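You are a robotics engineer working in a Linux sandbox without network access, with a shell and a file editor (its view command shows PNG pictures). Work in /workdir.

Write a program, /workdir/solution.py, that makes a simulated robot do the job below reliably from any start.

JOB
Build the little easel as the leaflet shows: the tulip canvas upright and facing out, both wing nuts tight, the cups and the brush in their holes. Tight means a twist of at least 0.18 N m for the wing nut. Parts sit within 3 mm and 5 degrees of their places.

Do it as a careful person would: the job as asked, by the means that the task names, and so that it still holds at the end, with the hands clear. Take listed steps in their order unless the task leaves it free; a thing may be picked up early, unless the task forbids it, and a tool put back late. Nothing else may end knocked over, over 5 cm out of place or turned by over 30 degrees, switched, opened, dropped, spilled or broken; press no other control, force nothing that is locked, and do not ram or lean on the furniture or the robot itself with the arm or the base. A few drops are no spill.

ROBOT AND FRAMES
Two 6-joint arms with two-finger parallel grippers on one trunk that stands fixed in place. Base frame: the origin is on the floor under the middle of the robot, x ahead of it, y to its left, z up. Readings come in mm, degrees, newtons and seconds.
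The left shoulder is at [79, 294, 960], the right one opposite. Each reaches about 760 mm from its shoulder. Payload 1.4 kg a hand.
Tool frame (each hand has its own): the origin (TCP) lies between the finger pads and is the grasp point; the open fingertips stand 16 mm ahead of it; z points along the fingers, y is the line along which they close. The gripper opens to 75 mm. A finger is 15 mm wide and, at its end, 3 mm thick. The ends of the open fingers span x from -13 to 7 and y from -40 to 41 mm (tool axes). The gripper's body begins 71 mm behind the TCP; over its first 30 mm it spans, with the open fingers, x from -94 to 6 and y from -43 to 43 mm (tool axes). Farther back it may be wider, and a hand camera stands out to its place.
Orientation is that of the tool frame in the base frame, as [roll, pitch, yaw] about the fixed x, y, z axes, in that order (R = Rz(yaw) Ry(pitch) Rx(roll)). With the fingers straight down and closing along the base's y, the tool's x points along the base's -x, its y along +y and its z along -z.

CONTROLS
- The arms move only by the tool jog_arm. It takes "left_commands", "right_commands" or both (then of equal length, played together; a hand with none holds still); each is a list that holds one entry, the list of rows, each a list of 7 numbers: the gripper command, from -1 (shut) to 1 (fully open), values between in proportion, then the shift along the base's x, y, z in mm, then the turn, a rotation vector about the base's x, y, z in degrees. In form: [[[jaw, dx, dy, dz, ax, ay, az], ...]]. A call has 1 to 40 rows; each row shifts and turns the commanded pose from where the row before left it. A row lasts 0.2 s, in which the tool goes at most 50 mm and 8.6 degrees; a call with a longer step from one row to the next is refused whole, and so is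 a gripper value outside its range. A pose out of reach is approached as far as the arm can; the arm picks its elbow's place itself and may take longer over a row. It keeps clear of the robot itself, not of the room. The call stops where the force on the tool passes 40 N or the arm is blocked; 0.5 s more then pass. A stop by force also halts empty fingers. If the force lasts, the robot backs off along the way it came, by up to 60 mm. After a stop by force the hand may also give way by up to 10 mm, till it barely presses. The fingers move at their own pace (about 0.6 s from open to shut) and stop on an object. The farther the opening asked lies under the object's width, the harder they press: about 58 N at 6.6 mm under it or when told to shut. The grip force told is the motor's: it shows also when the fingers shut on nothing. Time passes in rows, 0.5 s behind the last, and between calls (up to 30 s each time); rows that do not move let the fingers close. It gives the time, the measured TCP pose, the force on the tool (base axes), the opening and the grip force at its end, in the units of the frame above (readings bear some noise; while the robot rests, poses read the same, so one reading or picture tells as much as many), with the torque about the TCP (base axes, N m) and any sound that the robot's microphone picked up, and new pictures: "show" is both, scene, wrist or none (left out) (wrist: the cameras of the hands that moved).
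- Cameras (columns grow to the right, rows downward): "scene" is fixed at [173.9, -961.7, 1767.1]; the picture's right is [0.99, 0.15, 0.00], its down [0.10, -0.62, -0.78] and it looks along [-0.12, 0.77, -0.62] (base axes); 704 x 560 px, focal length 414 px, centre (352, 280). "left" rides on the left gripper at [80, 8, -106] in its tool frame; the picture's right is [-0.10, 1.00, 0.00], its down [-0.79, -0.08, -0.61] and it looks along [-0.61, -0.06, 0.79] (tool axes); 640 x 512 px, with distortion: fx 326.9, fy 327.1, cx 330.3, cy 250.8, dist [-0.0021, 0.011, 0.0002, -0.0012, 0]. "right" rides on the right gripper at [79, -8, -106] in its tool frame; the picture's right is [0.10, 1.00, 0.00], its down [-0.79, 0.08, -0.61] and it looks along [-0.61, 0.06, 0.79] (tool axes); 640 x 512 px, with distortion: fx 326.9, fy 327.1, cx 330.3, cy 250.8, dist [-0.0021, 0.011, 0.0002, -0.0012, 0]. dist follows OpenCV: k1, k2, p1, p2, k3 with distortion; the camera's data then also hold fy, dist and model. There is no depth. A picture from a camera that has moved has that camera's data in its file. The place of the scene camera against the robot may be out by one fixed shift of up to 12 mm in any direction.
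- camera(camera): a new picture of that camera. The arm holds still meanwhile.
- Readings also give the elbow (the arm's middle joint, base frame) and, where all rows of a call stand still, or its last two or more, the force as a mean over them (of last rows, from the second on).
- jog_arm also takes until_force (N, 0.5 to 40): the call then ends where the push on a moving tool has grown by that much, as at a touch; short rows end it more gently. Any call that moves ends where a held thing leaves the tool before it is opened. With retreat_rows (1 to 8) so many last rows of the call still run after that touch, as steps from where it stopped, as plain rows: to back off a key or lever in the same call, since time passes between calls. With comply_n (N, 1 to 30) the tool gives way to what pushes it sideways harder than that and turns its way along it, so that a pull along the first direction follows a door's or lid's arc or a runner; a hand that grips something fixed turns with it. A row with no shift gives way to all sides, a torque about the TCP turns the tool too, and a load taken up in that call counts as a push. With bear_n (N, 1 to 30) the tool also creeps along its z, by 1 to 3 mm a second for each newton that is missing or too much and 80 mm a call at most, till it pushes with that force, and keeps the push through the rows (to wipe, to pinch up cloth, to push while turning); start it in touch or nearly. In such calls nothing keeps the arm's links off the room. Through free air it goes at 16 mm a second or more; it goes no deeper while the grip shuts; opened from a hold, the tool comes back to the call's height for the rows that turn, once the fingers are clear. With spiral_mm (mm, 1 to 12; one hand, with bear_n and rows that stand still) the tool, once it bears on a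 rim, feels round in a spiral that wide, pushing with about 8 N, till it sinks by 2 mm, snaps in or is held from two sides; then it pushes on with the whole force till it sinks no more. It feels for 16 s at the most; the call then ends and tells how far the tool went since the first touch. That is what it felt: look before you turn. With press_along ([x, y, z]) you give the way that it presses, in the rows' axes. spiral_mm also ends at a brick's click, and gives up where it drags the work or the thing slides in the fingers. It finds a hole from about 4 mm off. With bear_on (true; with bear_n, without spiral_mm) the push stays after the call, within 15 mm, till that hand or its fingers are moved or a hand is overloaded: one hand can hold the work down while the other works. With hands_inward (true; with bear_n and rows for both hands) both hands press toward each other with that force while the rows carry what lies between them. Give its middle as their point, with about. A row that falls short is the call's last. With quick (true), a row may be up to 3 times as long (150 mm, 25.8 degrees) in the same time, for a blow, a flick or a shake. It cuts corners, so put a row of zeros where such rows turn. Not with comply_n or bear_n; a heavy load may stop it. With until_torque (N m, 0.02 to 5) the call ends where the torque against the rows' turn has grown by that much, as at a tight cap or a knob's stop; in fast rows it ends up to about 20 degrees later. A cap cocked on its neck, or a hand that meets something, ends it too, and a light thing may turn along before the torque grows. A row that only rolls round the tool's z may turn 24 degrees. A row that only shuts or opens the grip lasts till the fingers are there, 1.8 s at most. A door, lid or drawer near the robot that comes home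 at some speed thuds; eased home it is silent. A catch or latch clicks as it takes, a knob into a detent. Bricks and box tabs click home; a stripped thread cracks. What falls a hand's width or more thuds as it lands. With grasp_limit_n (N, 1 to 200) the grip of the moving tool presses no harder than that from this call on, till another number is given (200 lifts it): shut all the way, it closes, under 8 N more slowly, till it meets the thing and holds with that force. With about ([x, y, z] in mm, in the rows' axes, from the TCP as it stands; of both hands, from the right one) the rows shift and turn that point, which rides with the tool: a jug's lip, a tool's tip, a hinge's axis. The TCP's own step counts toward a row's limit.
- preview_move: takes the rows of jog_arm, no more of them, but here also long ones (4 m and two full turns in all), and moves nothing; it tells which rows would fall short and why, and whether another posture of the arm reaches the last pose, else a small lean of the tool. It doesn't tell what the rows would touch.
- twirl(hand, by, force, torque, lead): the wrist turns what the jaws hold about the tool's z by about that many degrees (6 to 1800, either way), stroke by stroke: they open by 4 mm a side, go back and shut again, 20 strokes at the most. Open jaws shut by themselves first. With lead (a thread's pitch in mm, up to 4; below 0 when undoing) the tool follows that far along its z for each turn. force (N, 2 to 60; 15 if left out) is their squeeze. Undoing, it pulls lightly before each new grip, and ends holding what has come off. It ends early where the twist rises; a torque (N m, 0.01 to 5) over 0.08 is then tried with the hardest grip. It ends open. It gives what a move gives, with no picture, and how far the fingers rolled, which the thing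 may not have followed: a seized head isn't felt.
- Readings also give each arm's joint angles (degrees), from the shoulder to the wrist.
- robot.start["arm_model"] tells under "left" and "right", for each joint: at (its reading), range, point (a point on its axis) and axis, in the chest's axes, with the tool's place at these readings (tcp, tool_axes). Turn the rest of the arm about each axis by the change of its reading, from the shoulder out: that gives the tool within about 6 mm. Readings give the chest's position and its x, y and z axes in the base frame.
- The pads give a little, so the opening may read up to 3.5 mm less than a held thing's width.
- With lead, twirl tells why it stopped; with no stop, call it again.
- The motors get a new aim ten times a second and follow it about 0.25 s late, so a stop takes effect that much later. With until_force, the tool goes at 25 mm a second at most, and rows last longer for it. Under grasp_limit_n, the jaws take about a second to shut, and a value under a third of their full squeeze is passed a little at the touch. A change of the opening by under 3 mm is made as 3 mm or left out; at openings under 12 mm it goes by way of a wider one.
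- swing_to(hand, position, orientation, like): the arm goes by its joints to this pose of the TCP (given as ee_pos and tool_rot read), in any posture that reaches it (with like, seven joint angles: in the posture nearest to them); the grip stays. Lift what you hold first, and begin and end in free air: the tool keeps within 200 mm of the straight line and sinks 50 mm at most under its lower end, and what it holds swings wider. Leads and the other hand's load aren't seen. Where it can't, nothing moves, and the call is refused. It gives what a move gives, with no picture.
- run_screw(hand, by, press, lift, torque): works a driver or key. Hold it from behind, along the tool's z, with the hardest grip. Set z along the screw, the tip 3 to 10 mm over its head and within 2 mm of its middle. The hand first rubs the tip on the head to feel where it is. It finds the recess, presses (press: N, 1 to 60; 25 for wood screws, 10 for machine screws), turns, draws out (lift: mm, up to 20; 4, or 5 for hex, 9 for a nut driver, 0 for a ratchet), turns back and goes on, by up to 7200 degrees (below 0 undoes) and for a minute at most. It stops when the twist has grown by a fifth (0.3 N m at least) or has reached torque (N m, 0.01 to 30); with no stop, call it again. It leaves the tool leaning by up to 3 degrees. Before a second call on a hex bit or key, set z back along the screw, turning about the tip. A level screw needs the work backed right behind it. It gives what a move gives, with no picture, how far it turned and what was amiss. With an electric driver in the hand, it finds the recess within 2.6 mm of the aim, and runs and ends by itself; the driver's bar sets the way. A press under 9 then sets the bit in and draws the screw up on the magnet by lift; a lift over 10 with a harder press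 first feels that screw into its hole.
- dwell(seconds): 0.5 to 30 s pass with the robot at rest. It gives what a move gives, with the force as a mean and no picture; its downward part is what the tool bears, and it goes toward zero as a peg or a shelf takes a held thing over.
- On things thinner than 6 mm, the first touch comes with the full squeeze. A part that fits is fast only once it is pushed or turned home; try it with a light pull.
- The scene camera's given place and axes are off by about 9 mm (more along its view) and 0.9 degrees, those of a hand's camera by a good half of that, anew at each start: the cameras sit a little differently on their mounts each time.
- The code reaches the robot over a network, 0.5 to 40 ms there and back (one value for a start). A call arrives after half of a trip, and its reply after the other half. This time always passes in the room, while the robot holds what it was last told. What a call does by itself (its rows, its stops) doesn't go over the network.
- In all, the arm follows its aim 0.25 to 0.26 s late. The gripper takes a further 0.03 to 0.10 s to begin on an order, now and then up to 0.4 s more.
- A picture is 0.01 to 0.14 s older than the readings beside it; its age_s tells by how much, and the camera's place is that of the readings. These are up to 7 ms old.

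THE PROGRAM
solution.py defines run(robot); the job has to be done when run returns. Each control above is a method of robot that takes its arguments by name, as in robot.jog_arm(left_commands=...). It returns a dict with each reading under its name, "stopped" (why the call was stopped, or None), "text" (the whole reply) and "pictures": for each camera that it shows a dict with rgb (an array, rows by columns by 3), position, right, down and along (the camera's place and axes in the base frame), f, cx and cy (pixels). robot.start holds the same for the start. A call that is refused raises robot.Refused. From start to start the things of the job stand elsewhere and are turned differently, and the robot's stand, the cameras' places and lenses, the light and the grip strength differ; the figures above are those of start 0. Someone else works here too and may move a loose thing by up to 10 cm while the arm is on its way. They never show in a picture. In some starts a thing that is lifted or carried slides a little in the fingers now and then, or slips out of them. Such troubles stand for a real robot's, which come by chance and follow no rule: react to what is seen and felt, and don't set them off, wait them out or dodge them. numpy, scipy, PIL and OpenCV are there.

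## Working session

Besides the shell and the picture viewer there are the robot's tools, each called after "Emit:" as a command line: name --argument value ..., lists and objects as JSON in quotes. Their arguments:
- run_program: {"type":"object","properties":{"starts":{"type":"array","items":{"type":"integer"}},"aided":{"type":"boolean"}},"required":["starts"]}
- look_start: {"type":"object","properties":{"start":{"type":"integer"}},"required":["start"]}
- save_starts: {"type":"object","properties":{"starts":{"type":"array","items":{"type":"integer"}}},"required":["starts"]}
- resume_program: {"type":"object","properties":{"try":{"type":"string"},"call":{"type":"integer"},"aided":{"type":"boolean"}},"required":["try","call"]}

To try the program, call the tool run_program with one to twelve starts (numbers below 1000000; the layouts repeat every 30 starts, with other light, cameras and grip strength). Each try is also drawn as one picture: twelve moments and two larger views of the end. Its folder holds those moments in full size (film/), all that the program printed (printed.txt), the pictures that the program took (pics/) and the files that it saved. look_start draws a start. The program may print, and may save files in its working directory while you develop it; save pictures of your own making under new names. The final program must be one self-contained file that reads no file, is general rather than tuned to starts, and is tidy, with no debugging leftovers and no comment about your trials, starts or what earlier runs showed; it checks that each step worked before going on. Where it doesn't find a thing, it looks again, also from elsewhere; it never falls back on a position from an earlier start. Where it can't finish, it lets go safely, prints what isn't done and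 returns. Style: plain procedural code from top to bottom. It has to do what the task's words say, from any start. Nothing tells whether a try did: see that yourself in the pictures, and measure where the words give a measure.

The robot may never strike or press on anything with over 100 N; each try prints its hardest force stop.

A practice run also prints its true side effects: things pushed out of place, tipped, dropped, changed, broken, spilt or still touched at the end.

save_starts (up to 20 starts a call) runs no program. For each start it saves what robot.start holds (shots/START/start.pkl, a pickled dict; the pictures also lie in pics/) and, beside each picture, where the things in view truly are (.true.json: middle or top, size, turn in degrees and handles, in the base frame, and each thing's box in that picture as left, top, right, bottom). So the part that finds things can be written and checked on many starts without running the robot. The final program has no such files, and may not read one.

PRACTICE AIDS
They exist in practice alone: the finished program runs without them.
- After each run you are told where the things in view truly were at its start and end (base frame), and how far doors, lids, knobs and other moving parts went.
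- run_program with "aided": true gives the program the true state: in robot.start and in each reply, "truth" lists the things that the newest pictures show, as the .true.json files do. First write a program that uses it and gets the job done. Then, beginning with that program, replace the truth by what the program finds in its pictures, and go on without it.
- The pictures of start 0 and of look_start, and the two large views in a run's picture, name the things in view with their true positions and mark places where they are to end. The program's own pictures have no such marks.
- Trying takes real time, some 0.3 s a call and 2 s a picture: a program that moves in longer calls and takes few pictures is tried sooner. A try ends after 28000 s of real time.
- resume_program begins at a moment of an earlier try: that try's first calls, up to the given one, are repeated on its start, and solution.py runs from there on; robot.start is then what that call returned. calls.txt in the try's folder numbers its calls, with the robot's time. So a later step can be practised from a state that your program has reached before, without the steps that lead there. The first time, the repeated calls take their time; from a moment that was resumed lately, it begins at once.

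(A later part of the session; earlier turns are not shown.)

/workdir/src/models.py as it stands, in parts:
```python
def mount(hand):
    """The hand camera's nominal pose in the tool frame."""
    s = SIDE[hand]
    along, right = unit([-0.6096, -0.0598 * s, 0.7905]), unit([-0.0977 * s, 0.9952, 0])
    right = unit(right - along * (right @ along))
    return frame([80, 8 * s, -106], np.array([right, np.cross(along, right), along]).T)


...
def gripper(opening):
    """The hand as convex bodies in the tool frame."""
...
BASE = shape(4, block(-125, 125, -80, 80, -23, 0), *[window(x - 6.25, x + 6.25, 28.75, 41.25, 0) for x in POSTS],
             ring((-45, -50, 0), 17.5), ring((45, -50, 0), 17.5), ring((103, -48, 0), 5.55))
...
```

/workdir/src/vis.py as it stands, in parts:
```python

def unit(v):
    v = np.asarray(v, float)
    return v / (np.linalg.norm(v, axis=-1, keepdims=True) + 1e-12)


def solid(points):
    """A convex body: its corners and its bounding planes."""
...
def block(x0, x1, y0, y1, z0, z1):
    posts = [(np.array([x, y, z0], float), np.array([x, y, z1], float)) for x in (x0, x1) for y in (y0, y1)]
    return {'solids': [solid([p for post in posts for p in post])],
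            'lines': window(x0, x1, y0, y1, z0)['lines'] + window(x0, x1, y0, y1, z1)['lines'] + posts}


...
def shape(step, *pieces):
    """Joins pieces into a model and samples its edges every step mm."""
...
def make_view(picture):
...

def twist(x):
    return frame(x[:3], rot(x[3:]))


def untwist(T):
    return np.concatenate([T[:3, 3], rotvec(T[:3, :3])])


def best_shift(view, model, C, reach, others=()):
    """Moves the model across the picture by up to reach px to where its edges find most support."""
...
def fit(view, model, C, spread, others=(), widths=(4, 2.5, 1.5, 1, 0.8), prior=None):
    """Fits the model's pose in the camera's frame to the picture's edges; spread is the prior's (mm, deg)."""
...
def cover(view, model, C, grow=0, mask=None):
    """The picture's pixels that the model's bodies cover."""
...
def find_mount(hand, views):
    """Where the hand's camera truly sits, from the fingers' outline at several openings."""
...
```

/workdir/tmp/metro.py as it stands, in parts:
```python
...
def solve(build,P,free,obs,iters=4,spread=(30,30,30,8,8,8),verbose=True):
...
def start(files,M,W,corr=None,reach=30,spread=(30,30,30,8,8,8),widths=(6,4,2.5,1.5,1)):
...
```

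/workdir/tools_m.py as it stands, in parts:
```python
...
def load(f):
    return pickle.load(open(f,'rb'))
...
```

View /workdir/tmp/a.png

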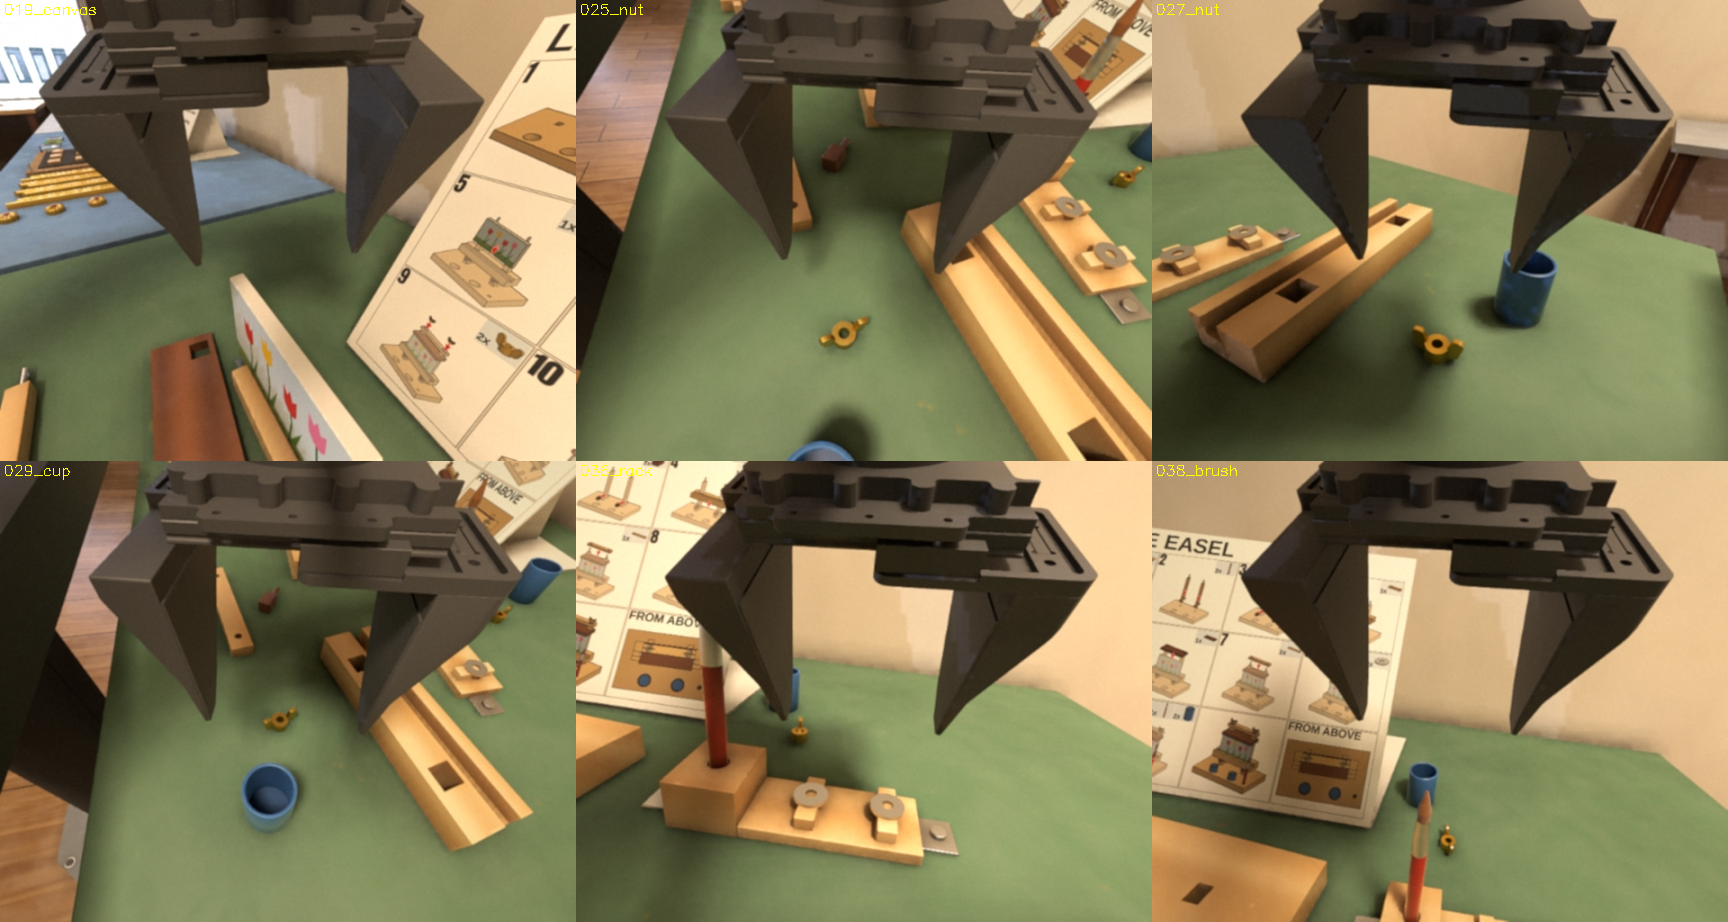

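```bash
cd /workdir && cp -r src src_old && cat > src/kin.py <<'EOF'
import functools

import cv2
import numpy as np
from scipy.spatial import ConvexHull
from scipy.spatial.transform import Rotation

GAMMA = 2.2
TABLE = 740.0
UP = np.array([0.0, 0.0, 1.0])
DOWN = np.diag([-1.0, 1.0, -1.0])
SIDE = {'left': 1.0, 'right': -1.0}
Q_LOW = np.array([-148.0, -88.0, 2.0, -88.0, 2.0, -118.0])
Q_HIGH = np.array([173.0, 118.0, 175.0, 88.0, 178.0, 118.0])
WRIST = np.array([-44.0, 0.0, -166.3])
S = {}


# ---------------------------------------------------------------- rigid motions (mm, degrees; all take stacks)

def unit(v):
    v = np.asarray(v, float)
    return v / (np.linalg.norm(v, axis=-1, keepdims=True) + 1e-12)


def norm(v):
    return np.linalg.norm(v, axis=-1)


def rot(v):
    return Rotation.from_rotvec(np.array(v, float), degrees=True).as_matrix()


def rotvec(R):
    return Rotation.from_matrix(np.array(R)).as_rotvec(degrees=True)


def about(axis, angle):
    a = np.radians(angle)
    i, j = (axis + 1) % 3, (axis + 2) % 3
    T = np.zeros(np.shape(a) + (4, 4))
    T[..., axis, axis] = T[..., 3, 3] = 1
    T[..., i, i] = T[..., j, j] = np.cos(a)
    T[..., j, i] = np.sin(a)
    T[..., i, j] = -np.sin(a)
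    return T


rx, ry, rz = (functools.partial(about, axis) for axis in range(3))


def frame(p=(0, 0, 0), R=np.eye(3)):
    T = np.zeros(np.broadcast_shapes(np.shape(p)[:-1], np.shape(R)[:-2]) + (4, 4))
    T[..., :3, :3], T[..., :3, 3], T[..., 3, 3] = R, p, 1
    return T


def shift(x=0.0, y=0.0, z=0.0):
    return frame(np.stack(np.broadcast_arrays(x, y, z), -1))


def inv(T):
    R = np.swapaxes(T[..., :3, :3], -1, -2)
    return frame(-(R @ T[..., :3, 3:])[..., 0], R)


def apply(T, P):
    P = np.asarray(P, float)
    return P @ np.swapaxes(T[..., :3, :3], -1, -2) + (T[..., :3, 3] if P.ndim == 1 or T.ndim == 2 else T[..., None, :3, 3])


def twist(x):
    return frame(x[..., :3], rot(x[..., 3:]))


def untwist(T):
    return np.concatenate([T[..., :3, 3], rotvec(T[..., :3, :3])], -1)


def adjoint(T):
    """Turns a small shift and turn in the frame T into one in the frame that T is given in."""
    R = T[:3, :3]
    return np.block([[R, np.radians(np.cross(T[:3, 3], R.T).T)], [np.zeros((3, 3)), R]])


def gap(A, B):
    """The shift and the turn, both in the outer frame's axes, that take A to B."""
    return np.concatenate([B[..., :3, 3] - A[..., :3, 3], rotvec(B[..., :3, :3] @ np.swapaxes(A[..., :3, :3], -1, -2))], -1)


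def between(A, B, count):
    d = gap(A, B) * np.arange(1, count + 1)[:, None] / count
    return frame(A[:3, 3] + d[:, :3], rot(d[:, 3:]) @ A[:3, :3])


def yaw_of(T):
    return np.degrees(np.arctan2(T[..., 1, 0], T[..., 0, 0]))


def wrap(angle, period=360.0):
    return (angle + period / 2) % period - period / 2


# ---------------------------------------------------------------- the arms

def chain(hand, q):
    """The frames of the six joints and of the tool."""
    s = SIDE[hand]
    links = [shift(60, 300 * s, 960) @ rz(-s * q[..., 0])]
    for step in (shift(20) @ ry(q[..., 1]), shift(z=264) @ ry(q[..., 2] - 90), shift(245, 0, 60) @ ry(q[..., 3] - 90),
                 shift(z=-74) @ rx(s * (q[..., 4] - 90)), rz(s * q[..., 5]), frame([-44, 0, -166.3], DOWN)):
        links.append(links[-1] @ step)
    return links


def forward(hand, q):
    return chain(hand, q)[-1]


def joints(hand, T):
    """The joint angles for a tool pose, and how far (degrees) they stay inside their limits."""
    s = SIDE[hand]
    w = apply(T, WRIST) - [60, 300 * s, 960]
    head = np.degrees(np.arctan2(w[..., 1], w[..., 0]))
    M = (rz(-head) @ T)[..., :3, :3] @ DOWN
    pitch = np.arctan2(M[..., 0, 2], M[..., 2, 2])
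    side = np.degrees(np.arcsin(np.clip(-M[..., 1, 2], -1, 1)))
    roll = np.degrees(np.arctan2(M[..., 1, 0], M[..., 1, 1]))
    r = np.hypot(w[..., 0], w[..., 1]) - 20 + 74 * np.sin(pitch)
    z = w[..., 2] + 74 * np.cos(pitch)
    d, fore = np.hypot(r, z), np.hypot(245, 60)
    bend = np.arccos(np.clip((d * d - 264 ** 2 - fore ** 2) / (2 * 264 * fore), -1, 1))
    q2 = np.degrees(np.arctan2(r, z) - np.arctan2(fore * np.sin(bend), 264 + fore * np.cos(bend)))
    q3 = np.degrees(bend + np.arctan2(60, 245))
    q = np.stack([-s * head, q2, q3, np.degrees(pitch) + 180 - q2 - q3, 90 + s * side, s * roll], -1)
    return q, (512 - d) * 0.5


def joint_axes(hand, links):
    s = SIDE[hand]
    picks = ((2, -s), (1, 1), (1, 1), (1, 1), (0, s), (2, s))
    return np.stack([sign * link[..., :3, k] for link, (k, sign) in zip(links, picks)], -2)


def weight_torques(hand, q):
    """The torques (N m) that the arm's own weight puts on its joints."""
    links = chain(hand, q)
    at = np.stack([link[..., :3, 3] for link in links[:6]], -2)
    masses = [((at[..., j, :] + at[..., j + 1, :]) / 2, kg, j) for j, kg in ((1, 1.4), (2, 1.0), (3, 0.45))]
    moment = 0
    for centre, kg, last in masses + [(apply(links[6], [-40, 0, -100]), 0.9, 5)]:
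        moment = moment + np.cross(centre[..., None, :] - at, -0.00981 * kg * UP) * (np.arange(6) <= last)[:, None]
    return (joint_axes(hand, links) * moment).sum(-1)


# An arm's errors: 6 joint offsets, 6 joint compliances, the shoulder's shift and the camera's shift and turn.
ARM_USUAL = np.array([0] * 6 + [0, 0.02, 0.08, 0.45, 0.45, 0] + [0] * 9)
ARM_SPREAD = np.array([0.5, 0.8, 0.8, 2, 1.5, 3] + [1e-3, 0.02, 0.08, 0.2, 0.3, 1e-3] + [6, 3, 3] + [0.4, 0.4, 0.7, 0.2, 0.2, 0.15])


def true_joints(hand, q):
    errors = S['errors'][hand]
    return q + errors[:6] + errors[6:12] * weight_torques(hand, q + errors[:6])


def true_pose(hand, q):
    """Where the tool truly is when the motors read q."""
    return frame(S['errors'][hand][12:15]) @ forward(hand, true_joints(hand, q))


def solve_arm(hand, T):
    """The motors' readings that truly put the tool at T, and their slack to the limits."""
    errors = S['errors'][hand]
    q, stretch = joints(hand, frame(-errors[12:15]) @ T)
    q = q - errors[:6] - errors[6:12] * weight_torques(hand, q)
    return q, np.minimum(np.minimum(q - Q_LOW, Q_HIGH - q).min(-1), stretch)
EOF
python3 - <<'EOF'
import re
s=open('/workdir/src/vis.py').read()
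s=s.replace('''def unit(v):
    v = np.asarray(v, float)
    return v / (np.linalg.norm(v, axis=-1, keepdims=True) + 1e-12)


''','')
s=s.replace('''def twist(x):
    return frame(x[:3], rot(x[3:]))


def untwist(T):
    return np.concatenate([T[:3, 3], rotvec(T[:3, :3])])


''','')
open('/workdir/src/vis.py','w').write(s)
EOF
cat > tmp/t.py <<'EOF'
exec(open('/workdir/dev.py').read())
S['errors']={h:ARM_USUAL+np.random.randn(21)*ARM_SPREAD for h in SIDE}
st=load('shots/0/start.pkl')
for h in SIDE:
    T=frame(st[h+'_ee_pos'],Rotation.from_euler('xyz',st[h+'_tool_rot'],degrees=True).as_matrix())
    q,_=joints(h,T); print(q,st[h+'_joint angles'],gap(T,forward(h,q)))
    Q=q+np.random.randn(5,6)*10; Ts=true_pose(h,Q); print(np.abs(solve_arm(h,Ts)[0]-Q).max(), weight_torques(h,q))
A=twist(np.array([10,20,30,10,20,30.])); x=np.array([.1,.2,.3,.01,.02,.03]); print(untwist(A@twist(x)@inv(A)),adjoint(A)@x)
EOF
python3 tmp/t.py; cat runs/009_start0/calls.txt | head -8
```

```text
[18.16 16.38 89.42 74.1  89.72 18.26] [18.2, 16.4, 0.0, 89.4, 74.1, 89.7, 18.2] [ 0. -0.  0. -0. -0. -0.]
0.004125425276299666 [ 0.    6.77  4.54 -0.03  0.01 -0.  ]
[-32.75   4.75  97.03  77.87  90.73 -32.65] [-32.7, 4.8, 0.0, 97.0, 77.9, 90.8, -32.7] [ 0.  0.  0. -0. -0.  0.]
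0.012307186271058868 [ 0.    5.21  4.55 -0.02 -0.03  0.  ]
[0.1  0.2  0.3  0.01 0.02 0.03] [0.1  0.2  0.3  0.01 0.02 0.03]
1 2.4 s jog_arm
2 3.7 s jog_arm
3 5.0 s jog_arm
4 5.1 s camera
5 6.6 s jog_arm
6 6.6 s camera
7 8.2 s jog_arm
8 8.2 s camera
```

```bash
cd /workdir && cat >> src/kin.py <<'EOF'


def camera_pose(hand, q):
    return true_pose(hand, q) @ S['mount'][hand] @ twist(S['errors'][hand][15:])
EOF
cat > src/ctl.py <<'EOF'


# ---------------------------------------------------------------- moving

def reading(hand):
    now = S['now']
    return frame(now[hand + '_ee_pos'], Rotation.from_euler('xyz', now[hand + '_tool_rot'], degrees=True).as_matrix())


def angles(hand):
    return joints(hand, reading(hand))[0]


def tool(hand):
    return true_pose(hand, angles(hand))


def opening(hand):
    return S['now'][hand + '_opening']


def send(hand, aims, width=None, **options):
    """Plays the aims (commanded poses) row by row. True if the call ran to its end."""
    if width is not None:
        S['jaw'][hand] = float(np.clip(width / 37.5 - 1, -1, 1))
    for first in range(0, len(aims), 40):
        part = np.concatenate([[S['aim'][hand]], aims[first:first + 40]])
        rows = [[S['jaw'][hand]] + row for row in gap(part[:-1], part[1:]).tolist()]
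        S['now'] = S['robot'].jog_arm(**{hand + '_commands': [rows]}, **options)
        short = S['now']['stopped'] or 'out of reach' in S['now']['text']
        log_call(hand, part, options)
        S['aim'][hand] = reading(hand) if short else part[-1]
        if short:
            return False
    return True


def in_rows(hand, path, pace):
    """Cuts a path of joint angles into commanded poses, at most pace mm and degrees apart."""
    aims = [S['aim'][hand]]
    for a, b in zip([joints(hand, aims[0])[0]] + list(path[:-1]), path):
        count = int(np.abs(b - a).max() / 9) + 1
        while True:
            poses = np.concatenate([aims[-1:], forward(hand, np.linspace(a, b, count + 1)[1:])])
            steps = gap(poses[:-1], poses[1:])
            excess = max(norm(steps[:, :3]).max() / pace[0], norm(steps[:, 3:]).max() / pace[1])
            if excess <= 1:
                break
            count = int(count * excess) + 1
        aims += list(poses[1:])
    return np.array(aims[1:])


def set_grip(hand, width, rows=3, **options):
    send(hand, np.array([S['aim'][hand]] * rows), width, **options)


# ---------------------------------------------------------------- calibration

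def look(hand):
    """A picture of the hand's camera, with the camera's pose and the hand itself masked out."""
    view = make_view(S['robot'].camera(camera=hand)['pictures'][hand])
    view.update(hand=hand, q=angles(hand), opening=opening(hand))
    view['pose'] = camera_pose(hand, view['q'])
    view['blocked'] = cover(view, gripper(round(view['opening'])), inv(S['mount'][hand]), 3)
    log_view(view)
    return view


def misses(sights, marks):
    out = np.zeros((len(sights), 6))
    for hand in SIDE:
        own = [i for i, sight in enumerate(sights) if sight['hand'] == hand]
        if own:
            q, C, mark = (np.array([sights[i][key] for i in own]) for key in ('q', 'C', 'mark'))
            out[own] = untwist(inv(marks[mark]) @ camera_pose(hand, q) @ C)
    return out


def note_sight(view, result, mark):
    """Keeps a measured pose of something that stands still, for the arm's calibration."""
    slop = adjoint(inv(S['mount'][view['hand']] @ result['C'])) * [0.5, 0.5, 0.5, 0.12, 0.12, 0.12]
    spread = np.linalg.inv(result['info'] + np.eye(6) * 1e-3) + slop @ slop.T
    S['sights'].append({'hand': view['hand'], 'q': view['q'], 'C': result['C'], 'mark': mark,
                        'weight': np.linalg.inv(np.linalg.cholesky(spread))})


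def calibrate():
    """Adjusts both arms' errors and the places of the things seen till all sights agree."""
    sights, size = S['sights'], len(ARM_USUAL)
    weights = np.array([sight['weight'] for sight in sights])
    own = np.array([sight['mark'] for sight in sights])
    for scale in (30, 8, 4, 3):
        marks = np.array(S['marks'])
        miss = misses(sights, marks)
        J = np.zeros((len(sights), 6, 2 * size + 3 * len(marks)))
        for k in range(size):
            for hand in SIDE:
                S['errors'][hand][k] += 0.01
            change = (misses(sights, marks) - miss) / 0.01
            for i, hand in enumerate(SIDE):
                S['errors'][hand][k] -= 0.01
                J[:, :, i * size + k] = change * np.array([sight['hand'] == hand for sight in sights])[:, None]
        for k, step in enumerate(np.eye(3) * 0.01):
            J[np.arange(len(sights)), :, 2 * size + 3 * own + k] = (misses(sights, nudged(marks, step)) - miss) / 0.01
        miss = (weights @ miss[..., None])[..., 0]
        trust = 1 / np.sqrt(1 + (norm(miss) / scale) ** 2)
        J = ((weights @ J) * trust[:, None, None]).reshape(6 * len(sights), -1)
        hold = 1 / np.concatenate([ARM_SPREAD, ARM_SPREAD, np.full(3 * len(marks), 100.0)]) ** 2
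        away = np.concatenate([S['errors'][hand] - ARM_USUAL for hand in SIDE] + [np.zeros(3 * len(marks))])
        step = -np.linalg.solve(J.T @ J + np.diag(hold), J.T @ (miss * trust[:, None]).ravel() + hold * away)
        for i, hand in enumerate(SIDE):
            S['errors'][hand] += step[i * size:(i + 1) * size]
        S['marks'] = list(nudged(marks, step[2 * size:].reshape(-1, 3)))
    log('calibrate', len(sights), np.sort(norm(miss))[[len(miss) // 2, -1]], *[S['errors'][hand].round(1) for hand in SIDE])


def nudged(T, step):
    """The pose slid over the table and turned about its own origin by step (x, y, yaw)."""
    step = np.asarray(step, float)
    return frame(T[..., :3, 3] + step * [1, 1, 0], (rz(step[..., 2]) @ T)[..., :3, :3])


def begin(robot):
    S.clear()
    S.update(robot=robot, now=robot.start, sights=[], marks=[], jaw={hand: 1.0 for hand in SIDE},
             errors={hand: ARM_USUAL.copy() for hand in SIDE}, mount={hand: mount(hand) for hand in SIDE})
    S['aim'] = {hand: reading(hand) for hand in SIDE}


def find_camera(hand):
    views = []
    for width in (30, 50, 75):
        set_grip(hand, width, 4)
        views.append(look(hand))
        views[-1]['blocked'][:] = 0
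    S['mount'][hand], support = find_mount(hand, views)
    log('mount', hand, untwist(inv(mount(hand)) @ S['mount'][hand]), support)
EOF
cat > src/devlog.py <<'EOF'
import pickle, time, os
np.set_printoptions(precision=2,suppress=True,linewidth=220)
D={'n':0,'v':0,'log':None,'calls':[],'t0':time.process_time()}
def log(*a):
    if D['log'] is None: D['log']=open('log.txt','w')
    print(f"[{D['n']}]",*[round(float(x),2) if isinstance(x,(float,np.floating)) else x for x in a],file=D['log']); D['log'].flush()
def log_call(hand,part,options):
    D['n']+=1; r=S['now']
    with open('calls.pk','ab') as f: pickle.dump(dict(n=D['n'],hand=hand,aims=part[[0,-2,-1]],rows=len(part)-1,options=options,jaw=S['jaw'][hand],now={k:v for k,v in r.items() if k!='pictures'}),f)
    if r['stopped'] or 'reach' in r['text']: log('!!',hand,r['stopped'],[l for l in r['text'].split('\n') if 'reach' in l])
def log_view(view):
    D['n']+=1; view['n']=D['n']
    d={k:v for k,v in view.items() if k not in ('rgb','gx','gy','blocked')}; d['mount']=S['mount'][view['hand']]
    with open('views.pk','ab') as f: pickle.dump(d,f)
def truth(name,hand=None):
    r=S['robot'].camera(camera=hand or 'scene'); D['n']+=1
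    return [t for t in r.get('truth',[]) if t['name']==name]
EOF
cat > src/t2.py <<'EOF'
def go(h,T,w=None,pace=(35,7),**k):
    q,sl=solve_arm(h,T)
    if sl<0: log('unreachable',T[:3,3],q); return False
    return send(h,in_rows(h,[q],pace),w,**k)
def fix(h,T,n=4):
    for i in range(n):
        e=gap(tool(h),T); log('  err',e)
        if norm(e[:3])<0.3: break
        A=S['aim'][h]; send(h,frame(A[:3,3]+e[:3],rot(e[3:])@A[:3,:3])[None])
def line(h,d,n,w=None,**k):
    A=S['aim'][h]; return send(h,between(A,frame(d)@A,n),w,**k)
def see(h,M,W,spread,reach=0):
    v=look(h); C=inv(v['pose'])@W
    if reach: C=best_shift(v,M,C,reach)
    r=fit(v,M,C,spread,widths=(8,6,4,2.5,1.5,1,.8) if reach else (4,2.5,1.5,1,.8)); r['W']=v['pose']@r['C']
    return v,r
def calib(robot,W):
    c=W[:3,3]; rng=np.random.default_rng(1); S['marks']=[W]
    for h in SIDE: go(h,frame([220,SIDE[h]*420,960],DOWN))
    for h in SIDE:
        find_camera(h); n=0
        while n<6:
            R=(rz(rng.uniform(-90,90)-SIDE[h]*35)@ry(-rng.uniform(0,50))@rx(rng.uniform(-15,15)))[:3,:3]@DOWN
            T=frame(c+[rng.uniform(-40,20),rng.uniform(-50,50),0]-R@[rng.uniform(-10,30),0,rng.uniform(100,220)],R)
            if solve_arm(h,T)[1]<5 or T[2,3]<905 or apply(T,[85,0,-106])[2]<910 or T[0,3]<220 or T[0,3]>c[0]+20: continue
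            go(h,T); n+=1
            v,r=see(h,BASE,S['marks'][0],[30,30,30,8,8,8],45); log(r['support'],r['count'])
            if r['support']>.85: note_sight(v,r,0); calibrate()
        go(h,frame([220,SIDE[h]*420,960],DOWN))
def run(robot):
    begin(robot)
    b=[t for t in robot.start['truth'] if t['name']=='easel base'][0]
    calib(robot,frame(np.array(b['centre'])+[0,0,13])@rz(b['yaw']))
    W=S['marks'][0]; log('base',W[:3,3],yaw_of(W),b)
    # envelope: touch the base's top with a pitched hand
    h='right'
    P=np.array([420,-420,740.])
    for pitch,side in ((0,0),(30,0),(45,0),(52,0),(60,0),(70,0),(-25,0),(-33,0),(-42,0),(0,45),(0,65)):
        R=(ry(-pitch)@rx(side))[:3,:3]@DOWN
        T=frame(P+[90*(pitch>40),0,110],R); go(h,T,15); 
        low=np.vstack([apply(T,b['corners']) for b in gripper(15)['solids']])[:,2].min(); cam=apply(T@S['mount'][h],[0,0,-12])[2]-19
        line(h,[0,0,-(min(low,cam)-755)],3); ok=line(h,[0,0,-36],12,until_force=9)
        T=tool(h); log('touch',pitch,side,ok,T[:3,3],'low',np.vstack([apply(T,b['corners']) for b in gripper(15)['solids']])[:,2].min(),'cam',apply(T@S['mount'][h],[0,0,-12])[2]-19,S['now'][h+'_force'])
        if pitch==30: log(S['now']['text'])
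        line(h,[0,0,80],3)
    go(h,frame([220,-420,960],DOWN))
    # lift the base
    h='left'
    for flip in (90,-90):
        G=W@shift(0,-50,0)@rz(flip)@ry(-20)@frame(R=DOWN)@shift(1.5,0,-10)
        if solve_arm(h,G)[1]>3: break
    go(h,shift(z=110)@G,68); go(h,shift(z=25)@G,68); fix(h,shift(z=25)@G)
    v,r=see(h,BASE,W,[3,3,2,.5,.5,2]); log(gap(W,r['W']),r['support'])
    line(h,[0,0,-29],5); fix(h,shift(z=-4)@G); set_grip(h,0,5); log('grip',opening(h),S['now'][h+'_gripper_force'])
    line(h,[0,0,35],7)
    v,r=see(h,BASE,tool(h)@inv(G)@shift(z=4)@W,[5,5,5,10,10,5],20); log('lifted',r['W'][:3,3],gap(W,r['W']),r['support'],opening(h),S['now'][h+'_force'])
    A=S['aim'][h]; send(h,between(A,nudged(A,[-30,0,45]),12))
    v,r=see(h,BASE,tool(h)@S['mount'][h]@r['C'],[5,5,5,10,10,5],20); log('turned',r['W'][:3,3],gap(W,r['W']),r['support'],opening(h))
    line(h,[0,0,-35],7,until_force=12); set_grip(h,70); line(h,[0,0,100],4)
EOF
cat > build.sh <<'EOF'
#!/bin/bash
cd /workdir/src; cat kin.py vis.py models.py devlog.py ctl.py "$@" > ../solution.py
EOF
chmod +x build.sh; ./build.sh t2.py; python3 - <<'EOF'
import json
for k in range(30):
    t=json.load(open(f'/workdir/shots/{k}/pics/000_scene.true.json'))['things']
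    g=lambda n:[(int(x['centre'][0]),int(x['centre'][1]),int(x['yaw'])) for x in t if x['name']==n]
    print(k,'B',*g('easel base'),'cv',*[x[:2] for x in g('tulip canvas')],'L',*g('canvas ledge'),'C',*g('canvas clamp'),'X',*g('easel crossbar'),'U',*[x[:2] for x in g('easel upright')])
EOF
```

```text
0 B (482, 7, -89) cv (575, 260) L (475, -245, -88) C (490, 239, 73) X (344, -123, -68) U (405, 288) (333, 310)
1 B (446, -69, 96) cv (575, 160) L (621, -210, -91) C (490, 205, -83) X (376, -322, -61) U (407, 208) (325, 215)
2 B (481, 126, -96) cv (525, 360) L (424, -215, 100) C (466, 399, -97) X (299, -39, 96) U (350, 413) (247, 428)
3 B (443, -30, -92) cv (525, 210) L (437, -279, 79) C (593, 126, 76) X (580, -169, -71) U (347, 257) (249, 245)
4 B (488, 27, -89) cv (575, 260) L (477, -227, -84) C (501, 309, -70) X (337, -176, 16) U (402, 289) (299, 178)
5 B (423, 169, -91) cv (475, 410) L (390, -211, 95) C (384, 415, -88) X (249, -235, -14) U (294, 431) (177, 420)
6 B (534, -3, 93) cv (525, 260) L (439, -254, -86) C (455, 313, -92) X (318, -361, 129) U (372, 305) (287, 279)
7 B (464, 17, -93) cv (525, 260) L (448, -232, -88) C (447, 290, -101) X (378, -230, -97) U (363, 266) (243, 271)
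8 B (519, -6, 11) cv (575, 260) L (440, -260, -17) C (497, 245, -84) X (708, -353, 79) U (415, 229) (307, 161)
9 B (504, -12, -90) cv (575, 260) L (500, -322, 89) C (489, 226, -83) X (672, -325, -40) U (408, 249) (282, 252)
10 B (471, 70, -86) cv (475, 310) L (441, -352, 15) C (380, 350, 89) X (269, -129, -24) U (305, 338) (230, 369)
11 B (390, 70, -90) cv (475, 310) L (377, -185, -94) C (386, 338, -97) X (529, 9, -112) U (294, 318) (200, 340)
12 B (442, 33, -95) cv (525, 260) L (453, -378, -170) C (425, 306, -88) X (387, -197, -70) U (355, 288) (259, 248)
13 B (466, 40, -90) cv (575, 260) L (427, -325, 127) C (492, 360, 101) X (349, -130, 12) U (399, 320) (311, 236)
14 B (451, -48, -90) cv (525, 210) L (453, -332, -90) C (445, 211, -93) X (315, -281, -85) U (365, 224) (269, 270)
15 B (440, 120, -90) cv (525, 360) L (438, -138, -96) C (437, 377, 87) X (278, -228, -152) U (354, 381) (252, 355)
16 B (452, 66, -176) cv (525, 310) L (440, -204, -89) C (439, 402, 95) X (306, -304, 77) U (359, 389) (238, 334)
17 B (368, -155, -90) cv (475, 60) L (397, -537, 83) C (379, 80, -90) X (291, -459, 78) U (300, 97) (186, 52)
18 B (566, -47, 88) cv (625, 210) L (503, -327, -62) C (545, 193, -85) X (408, -32, 120) U (463, 242) (337, 228)
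19 B (476, 111, -90) cv (525, 360) L (555, -254, 9) C (436, 405, -96) X (386, -240, -114) U (346, 380) (236, 332)
20 B (514, -88, -94) cv (575, 160) L (675, -395, 77) C (496, 145, -83) X (402, -301, -55) U (408, 234) (311, 216)
21 B (440, -35, 84) cv (525, 210) L (428, -295, -92) C (450, 248, -101) X (287, -425, -138) U (348, 248) (230, 233)
22 B (605, -15, 89) cv (625, 210) L (577, -470, 0) C (549, 300, 85) X (380, -223, 155) U (449, 219) (350, 254)
23 B (390, 20, -90) cv (475, 260) L (403, -341, 91) C (387, 348, -85) X (265, -240, -97) U (299, 295)
24 B (431, -74, 179) cv (525, 110) L (439, -522, 75) C (450, 120, -95) X (304, -448, -72) U (358, 162) (249, 170)
25 B (497, -25, -93) cv (575, 210) L (460, -294, -104) C (487, 289, -77) X (615, -430, -96) U (397, 225) (320, 270)
26 B (551, -193, -7) cv (625, 110) L (511, -548, 158) C (556, 104, -93) X (475, -347, -13) U (467, 137) (351, 165)
27 B (427, 226, 5) cv (475, 410) L (374, -136, -87) C (401, 410, 83) X (531, -32, -93) U (305, 438) (203, 477)
28 B (408, 125, -92) cv (475, 360) L (374, -158, -90) C (383, 451, -93) X (223, -58, -81) U (300, 385) (187, 381)
29 B (490, 120, -90) cv (575, 360) L (499, -288, 160) C (714, 356, 94) X (426, -103, -156) U (433, 435) (307, 338)
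```

Emit:
run_program --starts '[2]' --aided true

```text
start 2: the program ran to its end; ended at 132 s after 100 calls; force stops 0; side effects: none; picture: runs/010_start2/film.png
truly, at the start (base frame, mm): easel base middle [481.0, 126.0, 753.0], turned -96.0 degrees; canvas ledge middle [424.0, -215.0, 753.0], turned 100.0 degrees; tulip canvas middle [525.0, 360.0, 790.0], turned -90.0 degrees; canvas clamp middle [466.0, 399.0, 746.0], turned -97.0 degrees; easel crossbar middle [299.0, -39.0, 746.0], turned 96.0 degrees; red paintbrush middle [515.0, -80.0, 809.0], turned -90.0 degrees; easel upright middle [350.0, 413.0, 748.0], turned 92.0 degrees; ledge peg middle [321.0, 227.0, 747.0], turned -172.0 degrees; washer middle [515.0, -135.0, 757.0], turned -90.0 degrees; dipper cup middle [302.0, -261.0, 761.0], turned 36.0 degrees; easel upright middle [247.0, 428.0, 748.0], turned 97.0 degrees; ledge peg middle [352.0, -31.0, 747.0], turned -35.0 degrees; washer middle [515.0, -180.0, 757.0], turned -90.0 degrees; wing nut middle [325.0, -195.0, 748.0], turned 15.0 degrees; wing nut middle [603.0, -105.0, 748.0], turned -168.0 degrees; leaflet middle [707.0, 182.0, 873.0], turned -91.0 degrees
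truly, at the end (base frame, mm): easel base middle [416.0, 166.0, 759.0], turned -52.0 degrees; canvas ledge middle [424.0, -215.0, 753.0], turned 100.0 degrees; tulip canvas middle [525.0, 360.0, 790.0], turned -90.0 degrees; canvas clamp middle [466.0, 399.0, 746.0], turned -97.0 degrees; easel crossbar middle [299.0, -39.0, 746.0], turned 96.0 degrees; red paintbrush middle [515.0, -80.0, 809.0], turned -90.0 degrees; easel upright middle [350.0, 413.0, 748.0], turned 92.0 degrees; washer middle [515.0, -135.0, 757.0], turned -90.0 degrees; dipper cup middle [302.0, -261.0, 761.0], turned 36.0 degrees; easel upright middle [247.0, 428.0, 748.0], turned 97.0 degrees; ledge peg middle [352.0, -31.0, 747.0], turned -35.0 degrees; washer middle [515.0, -180.0, 757.0], turned -90.0 degrees; dipper cup middle [664.0, -71.0, 761.0], turned -162.0 degrees; wing nut middle [325.0, -195.0, 748.0], turned 15.0 degrees; wing nut middle [603.0, -105.0, 748.0], turned -168.0 degrees; leaflet middle [707.0, 182.0, 873.0], turned -91.0 degrees
```

```bash
cd /workdir && cat runs/010_start2/log.txt | cut -c1-330; ls runs/010_start2 runs/010_start2/pics | head -50
```

```text
[8] mount left [-1.04 -4.77 -3.62 -0.69  0.02 -0.1 ] 0.91
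[10] 0.99 199
[10] calibrate 1 [0.2 0.2] [-0.  -0.4 -0.4 -2.8  0.9 -3.7  0.   0.   0.1  0.4  0.5  0.   0.   0.  -0.   0.  -0.   0.   0.   0.   0. ] [0.  0.  0.  0.  0.  0.  0.  0.  0.1 0.4 0.4 0.  0.  0.  0.  0.  0.  0.  0.  0.  0. ]
[12] 1.0 164
[12] calibrate 2 [1.17 1.17] [-0.  -0.3 -0.4 -2.3  0.7 -5.3  0.   0.   0.1  0.5  0.5  0.   0.   0.   0.9  0.   0.  -0.1  0.   0.   0. ] [0.  0.  0.  0.  0.  0.  0.  0.  0.1 0.4 0.4 0.  0.  0.  0.  0.  0.  0.  0.  0.  0. ]
[14] 0.96 255
[14] calibrate 3 [1.16 1.78] [ 0.  -0.2 -0.6 -2.8  0.9 -4.5  0.   0.   0.1  0.4  0.5  0.  -0.  -0.   1.1 -0.   0.  -0.3 -0.  -0.1 -0. ] [0.  0.  0.  0.  0.  0.  0.  0.  0.1 0.4 0.4 0.  0.  0.  0.  0.  0.  0.  0.  0.  0. ]
[16] 0.99 186
[16] calibrate 4 [1.37 2.5 ] [ 0.  -0.2 -0.8 -2.5  0.8 -4.6  0.   0.   0.   0.4  0.5 -0.  -0.  -0.   0.2  0.1 -0.  -0.3 -0.  -0.  -0. ] [0.  0.  0.  0.  0.  0.  0.  0.  0.1 0.4 0.4 0.  0.  0.  0.  0.  0.  0.  0.  0.  0. ]
[18] 0.98 256
[18] calibrate 5 [1.01 2.6 ] [ 0.  -0.2 -0.8 -2.6  0.8 -4.6  0.   0.   0.   0.4  0.5 -0.  -0.  -0.   0.1  0.1 -0.  -0.2  0.  -0.  -0. ] [0.  0.  0.  0.  0.  0.  0.  0.  0.1 0.4 0.4 0.  0.  0.  0.  0.  0.  0.  0.  0.  0. ]
[20] 0.98 208
[20] calibrate 6 [1.58 2.41] [ 0.  -0.2 -0.8 -2.6  0.8 -4.6  0.   0.   0.   0.4  0.5 -0.  -0.  -0.   0.2  0.1 -0.  -0.3 -0.   0.  -0. ] [0.  0.  0.  0.  0.  0.  0.  0.  0.1 0.4 0.4 0.  0.  0.  0.  0.  0.  0.  0.  0.  0. ]
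[27] mount right [ 3.69 -0.21 -6.44 -0.43 -0.07 -0.45] 0.93
[29] 0.99 178
[29] calibrate 7 [1.22 2.41] [ 0.5 -0.2 -0.8 -2.6  0.8 -4.5  0.   0.   0.   0.4  0.5 -0.  -3.6 -2.5  0.2  0.1 -0.  -0.3 -0.  -0.  -0. ] [ 0.2  0.  -0.3 -0.3  2.9 -1.2  0.   0.   0.1  0.4  0.5 -0.   3.6  2.5  1.1 -0.   0.   0.1  0.1 -0.  -0. ]
[31] 0.98 174
[31] calibrate 8 [1.22 2.43] [ 0.4 -0.2 -0.8 -2.6  0.8 -4.5  0.   0.   0.   0.4  0.5 -0.  -3.5 -2.9  0.2  0.1 -0.  -0.2 -0.   0.  -0. ] [ 0.2  0.1 -0.4 -0.2  3.  -1.3  0.   0.   0.1  0.4  0.4  0.   3.5  2.9  1.4 -0.   0.   0.1  0.1 -0.1 -0. ]
[33] 0.97 207
[33] calibrate 9 [1.23 2.47] [ 0.4 -0.2 -0.8 -2.6  0.8 -4.5  0.   0.   0.   0.4  0.5 -0.  -3.4 -3.2  0.2  0.1 -0.  -0.2 -0.   0.  -0. ] [ 0.1  0.2 -0.5 -0.2  2.9 -1.4  0.   0.   0.1  0.5  0.5  0.   3.4  3.2  1.6  0.   0.1  0.1  0.1 -0.1 -0. ]
[35] 0.98 269
[35] calibrate 10 [1.47 2.97] [ 0.4 -0.2 -0.8 -2.6  0.8 -4.5  0.   0.   0.   0.4  0.5 -0.  -3.3 -3.7  0.2  0.1 -0.  -0.2 -0.   0.  -0. ] [ 0.1  0.2 -0.5 -0.3  2.9 -1.5  0.   0.   0.1  0.5  0.5  0.   3.3  3.7  1.7  0.1  0.  -0.1  0.1 -0.  -0. ]
[37] 0.98 206
[37] calibrate 11 [1.24 3.01] [ 0.3 -0.2 -0.8 -2.6  0.8 -4.4  0.   0.   0.   0.4  0.5 -0.  -3.2 -3.8  0.2  0.  -0.  -0.2 -0.   0.   0. ] [ 0.1  0.2 -0.5 -0.4  2.8 -1.6  0.   0.   0.1  0.5  0.5  0.   3.2  3.8  1.8  0.1  0.  -0.2  0.1 -0.  -0.1]
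[39] 0.99 148
[39] calibrate 12 [1.77 2.81] [ 0.6 -0.2 -0.8 -2.6  0.8 -4.5  0.   0.   0.   0.4  0.5 -0.  -3.8 -3.2  0.2  0.1 -0.  -0.2 -0.  -0.  -0. ] [ 0.3 -0.  -0.1 -0.4  3.1 -1.1  0.   0.   0.1  0.6  0.4  0.   3.8  3.2  1.3  0.1 -0.  -0.2  0.1 -0.  -0. ]
[40] base [488.92 122.36 766.  ] -96.48 {'name': 'easel base', 'centre': [481.0, 126.0, 753.0], 'size': [250.0, 160.0, 26.0], 'yaw': -96.0, 'tilt': 0, 'foot_top_z': [740.0, 766.0]}
[43] !! right stopped in row 12 (right hand): the force on the tool changed by as much as was asked; the commanded pose now lies on the row's line, as far along as the tool got []
[43] touch 0 0 False [ 418.57 -418.83  756.23] low 740.18 cam 857.9 [0.7, -0.2, 0.8]
[47] !! right stopped in row 10 (right hand): the force on the tool changed by as much as was asked; the commanded pose now lies on the row's line, as far along as the tool got []
[47] touch 30 0 False [ 421.81 -421.7   757.59] low 740.9 cam 795.98 [0.2, -1.1, 0.5]
[47] time: 63.0
left_ee_pos: [209.3, 407.2, 958.8]
left_tool_rot: [-177.6, -2.7, -175.7]
left_force: [0.0, -1.2, -0.4]
left_ft_torque: [-0.01, 0.01, 0.0]
left_opening: 75.0
left_gripper_force: 0.0
left_joint angles: [-30.6, -7.4, 0.0, 116.9, 74.0, 89.0, -26.2]
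left_elbow: [48.0, 293.0, 1222.0]
right_ee_pos: [421.4, -417.7, 758.2]
right_tool_rot: [176.8, 31.5, 178.3]
right_force: [0.2, -1.1, 0.5]
right_ft_torque: [0.01, 0.1, 0.02]
right_opening: 15.6
right_gripper_force: 0.0
right_joint angles: [-21.9, 29.4, 0.0, 127.6, -5.9, 76.6, -17.6]
right_elbow: [199.0, -355.9, 1190.0]
right joints allow a turn about the tool's z of: [140.0, -100.0]
chest position: [0.1, 0.1, 960.1]
chest axes: [[1.0, 0.0, 0.0], [0.0, 1.0, 0.0], [0.0, 0.0, 1.0]]
stopped in row 10 (right hand): the force on the tool changed by as much as was asked; the commanded pose now lies on the row's line, as far along as the tool got
[51] !! right stopped in row 9 (right hand): the force on the tool changed by as much as was asked; the commanded pose now lies on the row's line, as far along as the tool got []
[51] touch 45 0 False [ 509.36 -419.45  756.26] low 740.99 cam 757.19 [-2.0, 0.2, 0.9]
[55] !! right stopped in row 9 (right hand): the force on the tool changed by as much as was asked; the commanded pose now lies on the row's line, as far along as the tool got []
[55] touch 52 0 False [ 511.68 -419.99  755.38] low 741.15 cam 736.55 [0.4, -1.0, 1.3]
[59] !! right stopped in row 12 (right hand): the force on the tool changed by as much as was asked; the commanded pose now lies on the row's line, as far along as the tool got []
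[59] touch 60 0 False [ 508.79 -419.77  766.52] low 753.51 cam 729.96 [-0.7, 0.2, 0.5]
[63] !! right stopped in row 11 (right hand): the force on the tool changed by as much as was asked; the commanded pose now lies on the row's line, as far along as the tool got []
[63] touch 70 0 False [ 511.05 -420.4   795.23] low 784.49 cam 730.91 [0.0, 0.4, 0.8]
[64] unreachable [ 420. -420.  850.] [-15.08  65.94  41.81  96.97  93.14 -12.38]
[66] !! right stopped in row 4 (right hand): the force on the tool changed by as much as was asked; the commanded pose now lies on the row's line, as far along as the tool got []
[66] touch -25 0 False [ 510.54 -420.99  795.12] low 784.34 cam 731.04 [-0.2, 0.5, 1.4]
[67] unreachable [ 420. -420.  850.] [-14.57  82.56  13.55 116.64  94.68 -10.98]
[69] !! right stopped in row 3 (right hand): the force on the tool changed by as much as was asked; the commanded pose now lies on the row's line, as far along as the tool got []
[69] touch -33 0 False [ 510.47 -420.4   795.33] low 784.57 cam 730.98 [-0.7, 0.3, 1.8]
[70] unreachable [ 420. -420.  850.] [-14.12  85.85  13.57 122.42  96.16  -9.29]
[72] !! right stopped in row 3 (right hand): the force on the tool changed by as much as was asked; the commanded pose now lies on the row's line, as far along as the tool got []
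[72] touch -42 0 False [ 509.95 -420.3   795.13] low 784.34 cam 731.0 [-0.6, 0.8, 2.3]
[73] unreachable [ 420. -420.  850.] [-31.31  62.25  52.76  92.74  49.49 -39.32]
[75] !! right stopped in row 5 (right hand): the force on the tool changed by as much as was asked; the commanded pose now lies on the row's line, as far along as the tool got []
[75] touch 0 45 False [ 511.23 -421.49  795.23] low 784.46 cam 730.86 [0.3, 0.1, 0.6]
[76] unreachable [ 420. -420.  850.] [-34.67  89.24  13.57 128.34  38.39 -57.23]
[78] !! right stopped in row 3 (right hand): the force on the tool changed by as much as was asked; the commanded pose now lies on the row's line, as far along as the tool got []
[78] touch 0 65 False [ 510.07 -422.99  796.02] low 785.3 cam 731.16 [1.2, 0.7, 0.0]
[82]   err [-0.01  0.7  -1.9   0.54  0.1   0.21]
[83]   err [ 0.86 -0.13  1.37 -0.21 -0.17  0.15]
[84]   err [ 0.    0.25  0.65  0.   -0.08 -0.28]
[85]   err [-0.14 -0.46  0.57 -0.12 -0.17  0.08]
[87] [ 1.18 -0.29 -0.54 -0.   -0.04 -0.02] 0.97
[88]   err [-1.08 -0.37 -2.75  0.01  0.52 -0.1 ]
[89]   err [ 0.87  0.26  0.57 -0.01  0.03  0.01]
[90]   err [ 0.77 -0.05  0.47 -0.01  0.03  0.01]
[91]   err [ 0.16 -0.47  0.77 -0.01  0.03 -0.09]
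[93] grip 56.7 52.4
[95] lifted [470.89 129.64 772.64] [-18.03   7.28   6.64   0.57   4.78   0.25] 0.98 56.1 [-0.8, 0.1, -6.7]
[97] turned [428.48 163.2  776.44] [-60.43  40.85  10.44  -1.88   4.96  44.56] 0.97 55.8
[98] !! left stopped in row 7 (left hand): the force on the tool changed by as much as was asked; the commanded pose now lies on the row's line, as far along as the tool got []
runs/010_start2:
calls.pk
calls.txt
film
film.png
log.txt
pics
printed.txt
solution.py
views.pk

runs/010_start2/pics:
000_left.json
000_left.png
000_right.json
000_right.png
000_scene.json
000_scene.png
005_left.json
005_left.png
007_left.json
007_left.png
009_left.json
009_left.png
012_left.json
012_left.png
014_left.json
014_left.png
017_left.json
017_left.png
019_left.json
019_left.png
022_left.json
022_left.png
024_left.json
024_left.png
028_right.json
028_right.png
030_right.json
030_right.png
032_right.json
032_right.png
035_right.json
035_right.png
037_right.json
037_right.png
039_right.json
039_right.png
041_right.json
041_right.png
```

```bash
cd /workdir && cat >> tools_m.py <<'EOF'
def loadall(f):
    out=[]
    with open(f,'rb') as fh:
        while True:
            try: out.append(pickle.load(fh))
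            except EOFError: return out
EOF
cat > tmp/t.py <<'EOF'
exec(open('/workdir/dev.py').read())
cs=loadall('runs/010_start2/calls.pk')
rd=lambda r,h:frame(r[h+'_ee_pos'],Rotation.from_euler('xyz',r[h+'_tool_rot'],degrees=True).as_matrix())
for c in cs:
    h=c['hand']
    if h!='left': continue
    q0,q1,q2=joints(h,c['aims'])[0]; T=rd(c['now'],h); q=joints(h,T)[0]
    print(c['n'],c['rows'],'dq',(q2-q0).round(1),'e',(q-q2).round(2),gap(c['aims'][-1],T)[:3].round(1),c['now'][h+'_force'])
EOF
python3 tmp/t.py
```

```text
1 10 dq [-50.4 -26.8  29.5  -4.2  -0.5 -50.5] e [-0.12  0.06 -0.3   0.19  0.18 -0.12] [-0.1  1.2  1.1] [1.5, -0.1, 1.2]
3 4 dq [0. 0. 0. 0. 0. 0.] e [-0.2   0.06 -0.05  0.19 -0.02 -0.3 ] [-0.9  0.5  0.1] [0.0, -1.1, 0.0]
5 4 dq [0. 0. 0. 0. 0. 0.] e [-0.17  0.07 -0.06  0.19 -0.02 -0.27] [-0.8  0.4  0.1] [0.6, -0.4, 0.0]
7 4 dq [0. 0. 0. 0. 0. 0.] e [-0.17  0.07 -0.06  0.19 -0.02 -0.27] [-0.8  0.4  0.1] [0.1, -0.2, 1.0]
9 11 dq [ 33.4  39.3 -41.4  -5.6 -29.9 -19.4] e [-0.22  0.08 -0.94  1.11  0.21 -0.2 ] [-0.2  2.3  3.3] [4.1, 0.1, 0.4]
11 3 dq [  9.    9.5 -16.1  15.6   3.9  -6.7] e [-0.25  0.03 -0.2   0.28 -0.24 -0.32] [0.2 1.3 0.8] [-4.4, 0.6, -1.5]
13 15 dq [ 23.4 -58.7  77.3 -55.4  45.1  92.4] e [-0.25  0.11 -0.21  0.03 -0.41 -0.25] [ 0.8 -0.2  0.6] [3.2, -0.2, 1.2]
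15 16 dq [ -27.3   33.   -34.9   27.8  -43.6 -116. ] e [-0.1  -0.16  0.16 -0.03  0.1  -0.03] [-0.4  1.   0.2] [-5.6, -0.6, -1.0]
17 6 dq [ -5.2 -16.9  20.  -17.5  -1.7  38.8] e [ 0.09  0.32 -0.22  0.24 -0.09 -0.21] [ 0.  -0.6 -0.7] [-3.1, 0.9, -1.7]
19 4 dq [  1.5   9.8  -5.5   4.3  -9.  -20.4] e [-0.28 -0.28  0.14  0.34  0.05 -0.14] [-1.3  1.9  0.6] [-5.8, -0.1, -1.1]
21 13 dq [-34.8 -15.9   1.6  33.3  34.4  35.8] e [ 0.09  0.09  0.02  0.07 -0.17 -0.23] [ 0.1 -0.7 -0.3] [2.5, -0.3, 1.9]
81 14 dq [ 54.6  32.9 -21.2 -31.    6.2  47.6] e [-0.11 -0.35  1.04 -0.68 -0.49 -0.22] [-2.5  0.6 -2.2] [4.8, -0.6, -0.1]
82 3 dq [  0.    7.9   9.1 -16.9   0.   -0. ] e [-0.11 -0.4   0.21 -0.16 -0.54 -0.16] [ 0.  -0.8  1.9] [0.8, -0.4, 2.2]
83 1 dq [ 0.1  0.4 -0.2  0.1  0.5  0.2] e [-0.03 -0.23  0.25 -0.12 -0.43 -0.29] [-0.9 -0.6  0.6] [-1.2, 0.8, 1.3]
84 1 dq [-0.1 -0.2 -0.  -0.  -0.1  0.1] e [ 0.01 -0.07  0.14 -0.07 -0.35  0.03] [-0.8 -0.8 -0.1] [0.0, 0.3, -0.3]
85 1 dq [-0.  -0.2  0.1 -0.  -0.1 -0.3] e [-0.05  0.13 -0.06  0.13 -0.37 -0.12] [-0.7 -0.4 -0.6] [-2.1, 1.5, 0.8]
86 1 dq [ 0.1 -0.2  0.2 -0.2 -0.   0.1] e [ 0.04  0.22 -0.09  0.02 -0.13 -0.15] [-0.4 -0.4 -1.1] [2.1, -0.7, -1.6]
88 5 dq [ 0.   3.8  1.6 -5.4  0.   0. ] e [-0.07 -0.44  0.22 -0.07 -0.14 -0.12] [0.2 0.1 2.1] [-4.0, 0.7, 1.9]
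89 1 dq [ 0.   0.5 -0.3  0.2 -0.2 -0. ] e [ 0.02 -0.52  0.49 -0.27 -0.1  -0.04] [-0.7 -0.1  1.7] [0.2, 0.3, -0.1]
90 1 dq [-0.1  0.  -0.3  0.2 -0.  -0.1] e [ 0.07 -0.58  0.76 -0.49 -0.08 -0.01] [-1.5 -0.1  1.2] [0.4, 0.3, 1.3]
91 1 dq [-0.   0.1 -0.3  0.2 -0.  -0. ] e [ 0.03 -0.55  0.92 -0.7  -0.05  0.03] [-1.6  0.4  0.4] [-3.7, 1.1, 0.9]
92 1 dq [ 0.  -0.  -0.2  0.2 -0.  -0. ] e [ 0.01 -0.52  1.05 -0.87 -0.01  0.09] [-1.8  0.6 -0.2] [-0.3, 0.9, 0.5]
93 5 dq [0. 0. 0. 0. 0. 0.] e [-0.11 -0.38  0.38 -0.41 -0.19 -0.22] [0.4 0.2 1.2] [-0.9, 0.3, 0.5]
94 7 dq [ 0.  -4.5 -2.   6.5  0.   0. ] e [-0.12  2.25  1.15  1.27 -0.72  0.16] [-18.6   6.7 -19.5] [-0.8, 0.1, -6.7]
96 12 dq [ 2.6 -2.8  4.1  7.8  9.8 47.4] e [-0.15  1.64  1.27  0.76 -2.03 -0.41] [-17.4   3.1 -14.7] [-0.3, 1.0, -6.3]
98 7 dq [ 0.   4.6  2.1 -6.7  0.   0. ] e [ 0.38 -2.35 -0.11  6.45 -1.38 -0.18] [-20.2   2.9  14. ] [1.3, -1.2, -0.2]
99 3 dq [0. 0. 0. 0. 0. 0.] e [-0.    0.04 -0.16 -0.02  0.06 -0.03] [ 1.  -0.3  0.3] [-0.4, -0.4, 0.6]
100 4 dq [  0.  -10.2 -10.   20.3   0.    0. ] e [-0.07  0.12 -0.07 -0.16 -0.04 -0.09] [ 0.9 -0.1 -0.4] [0.6, 0.3, -0.9]
```

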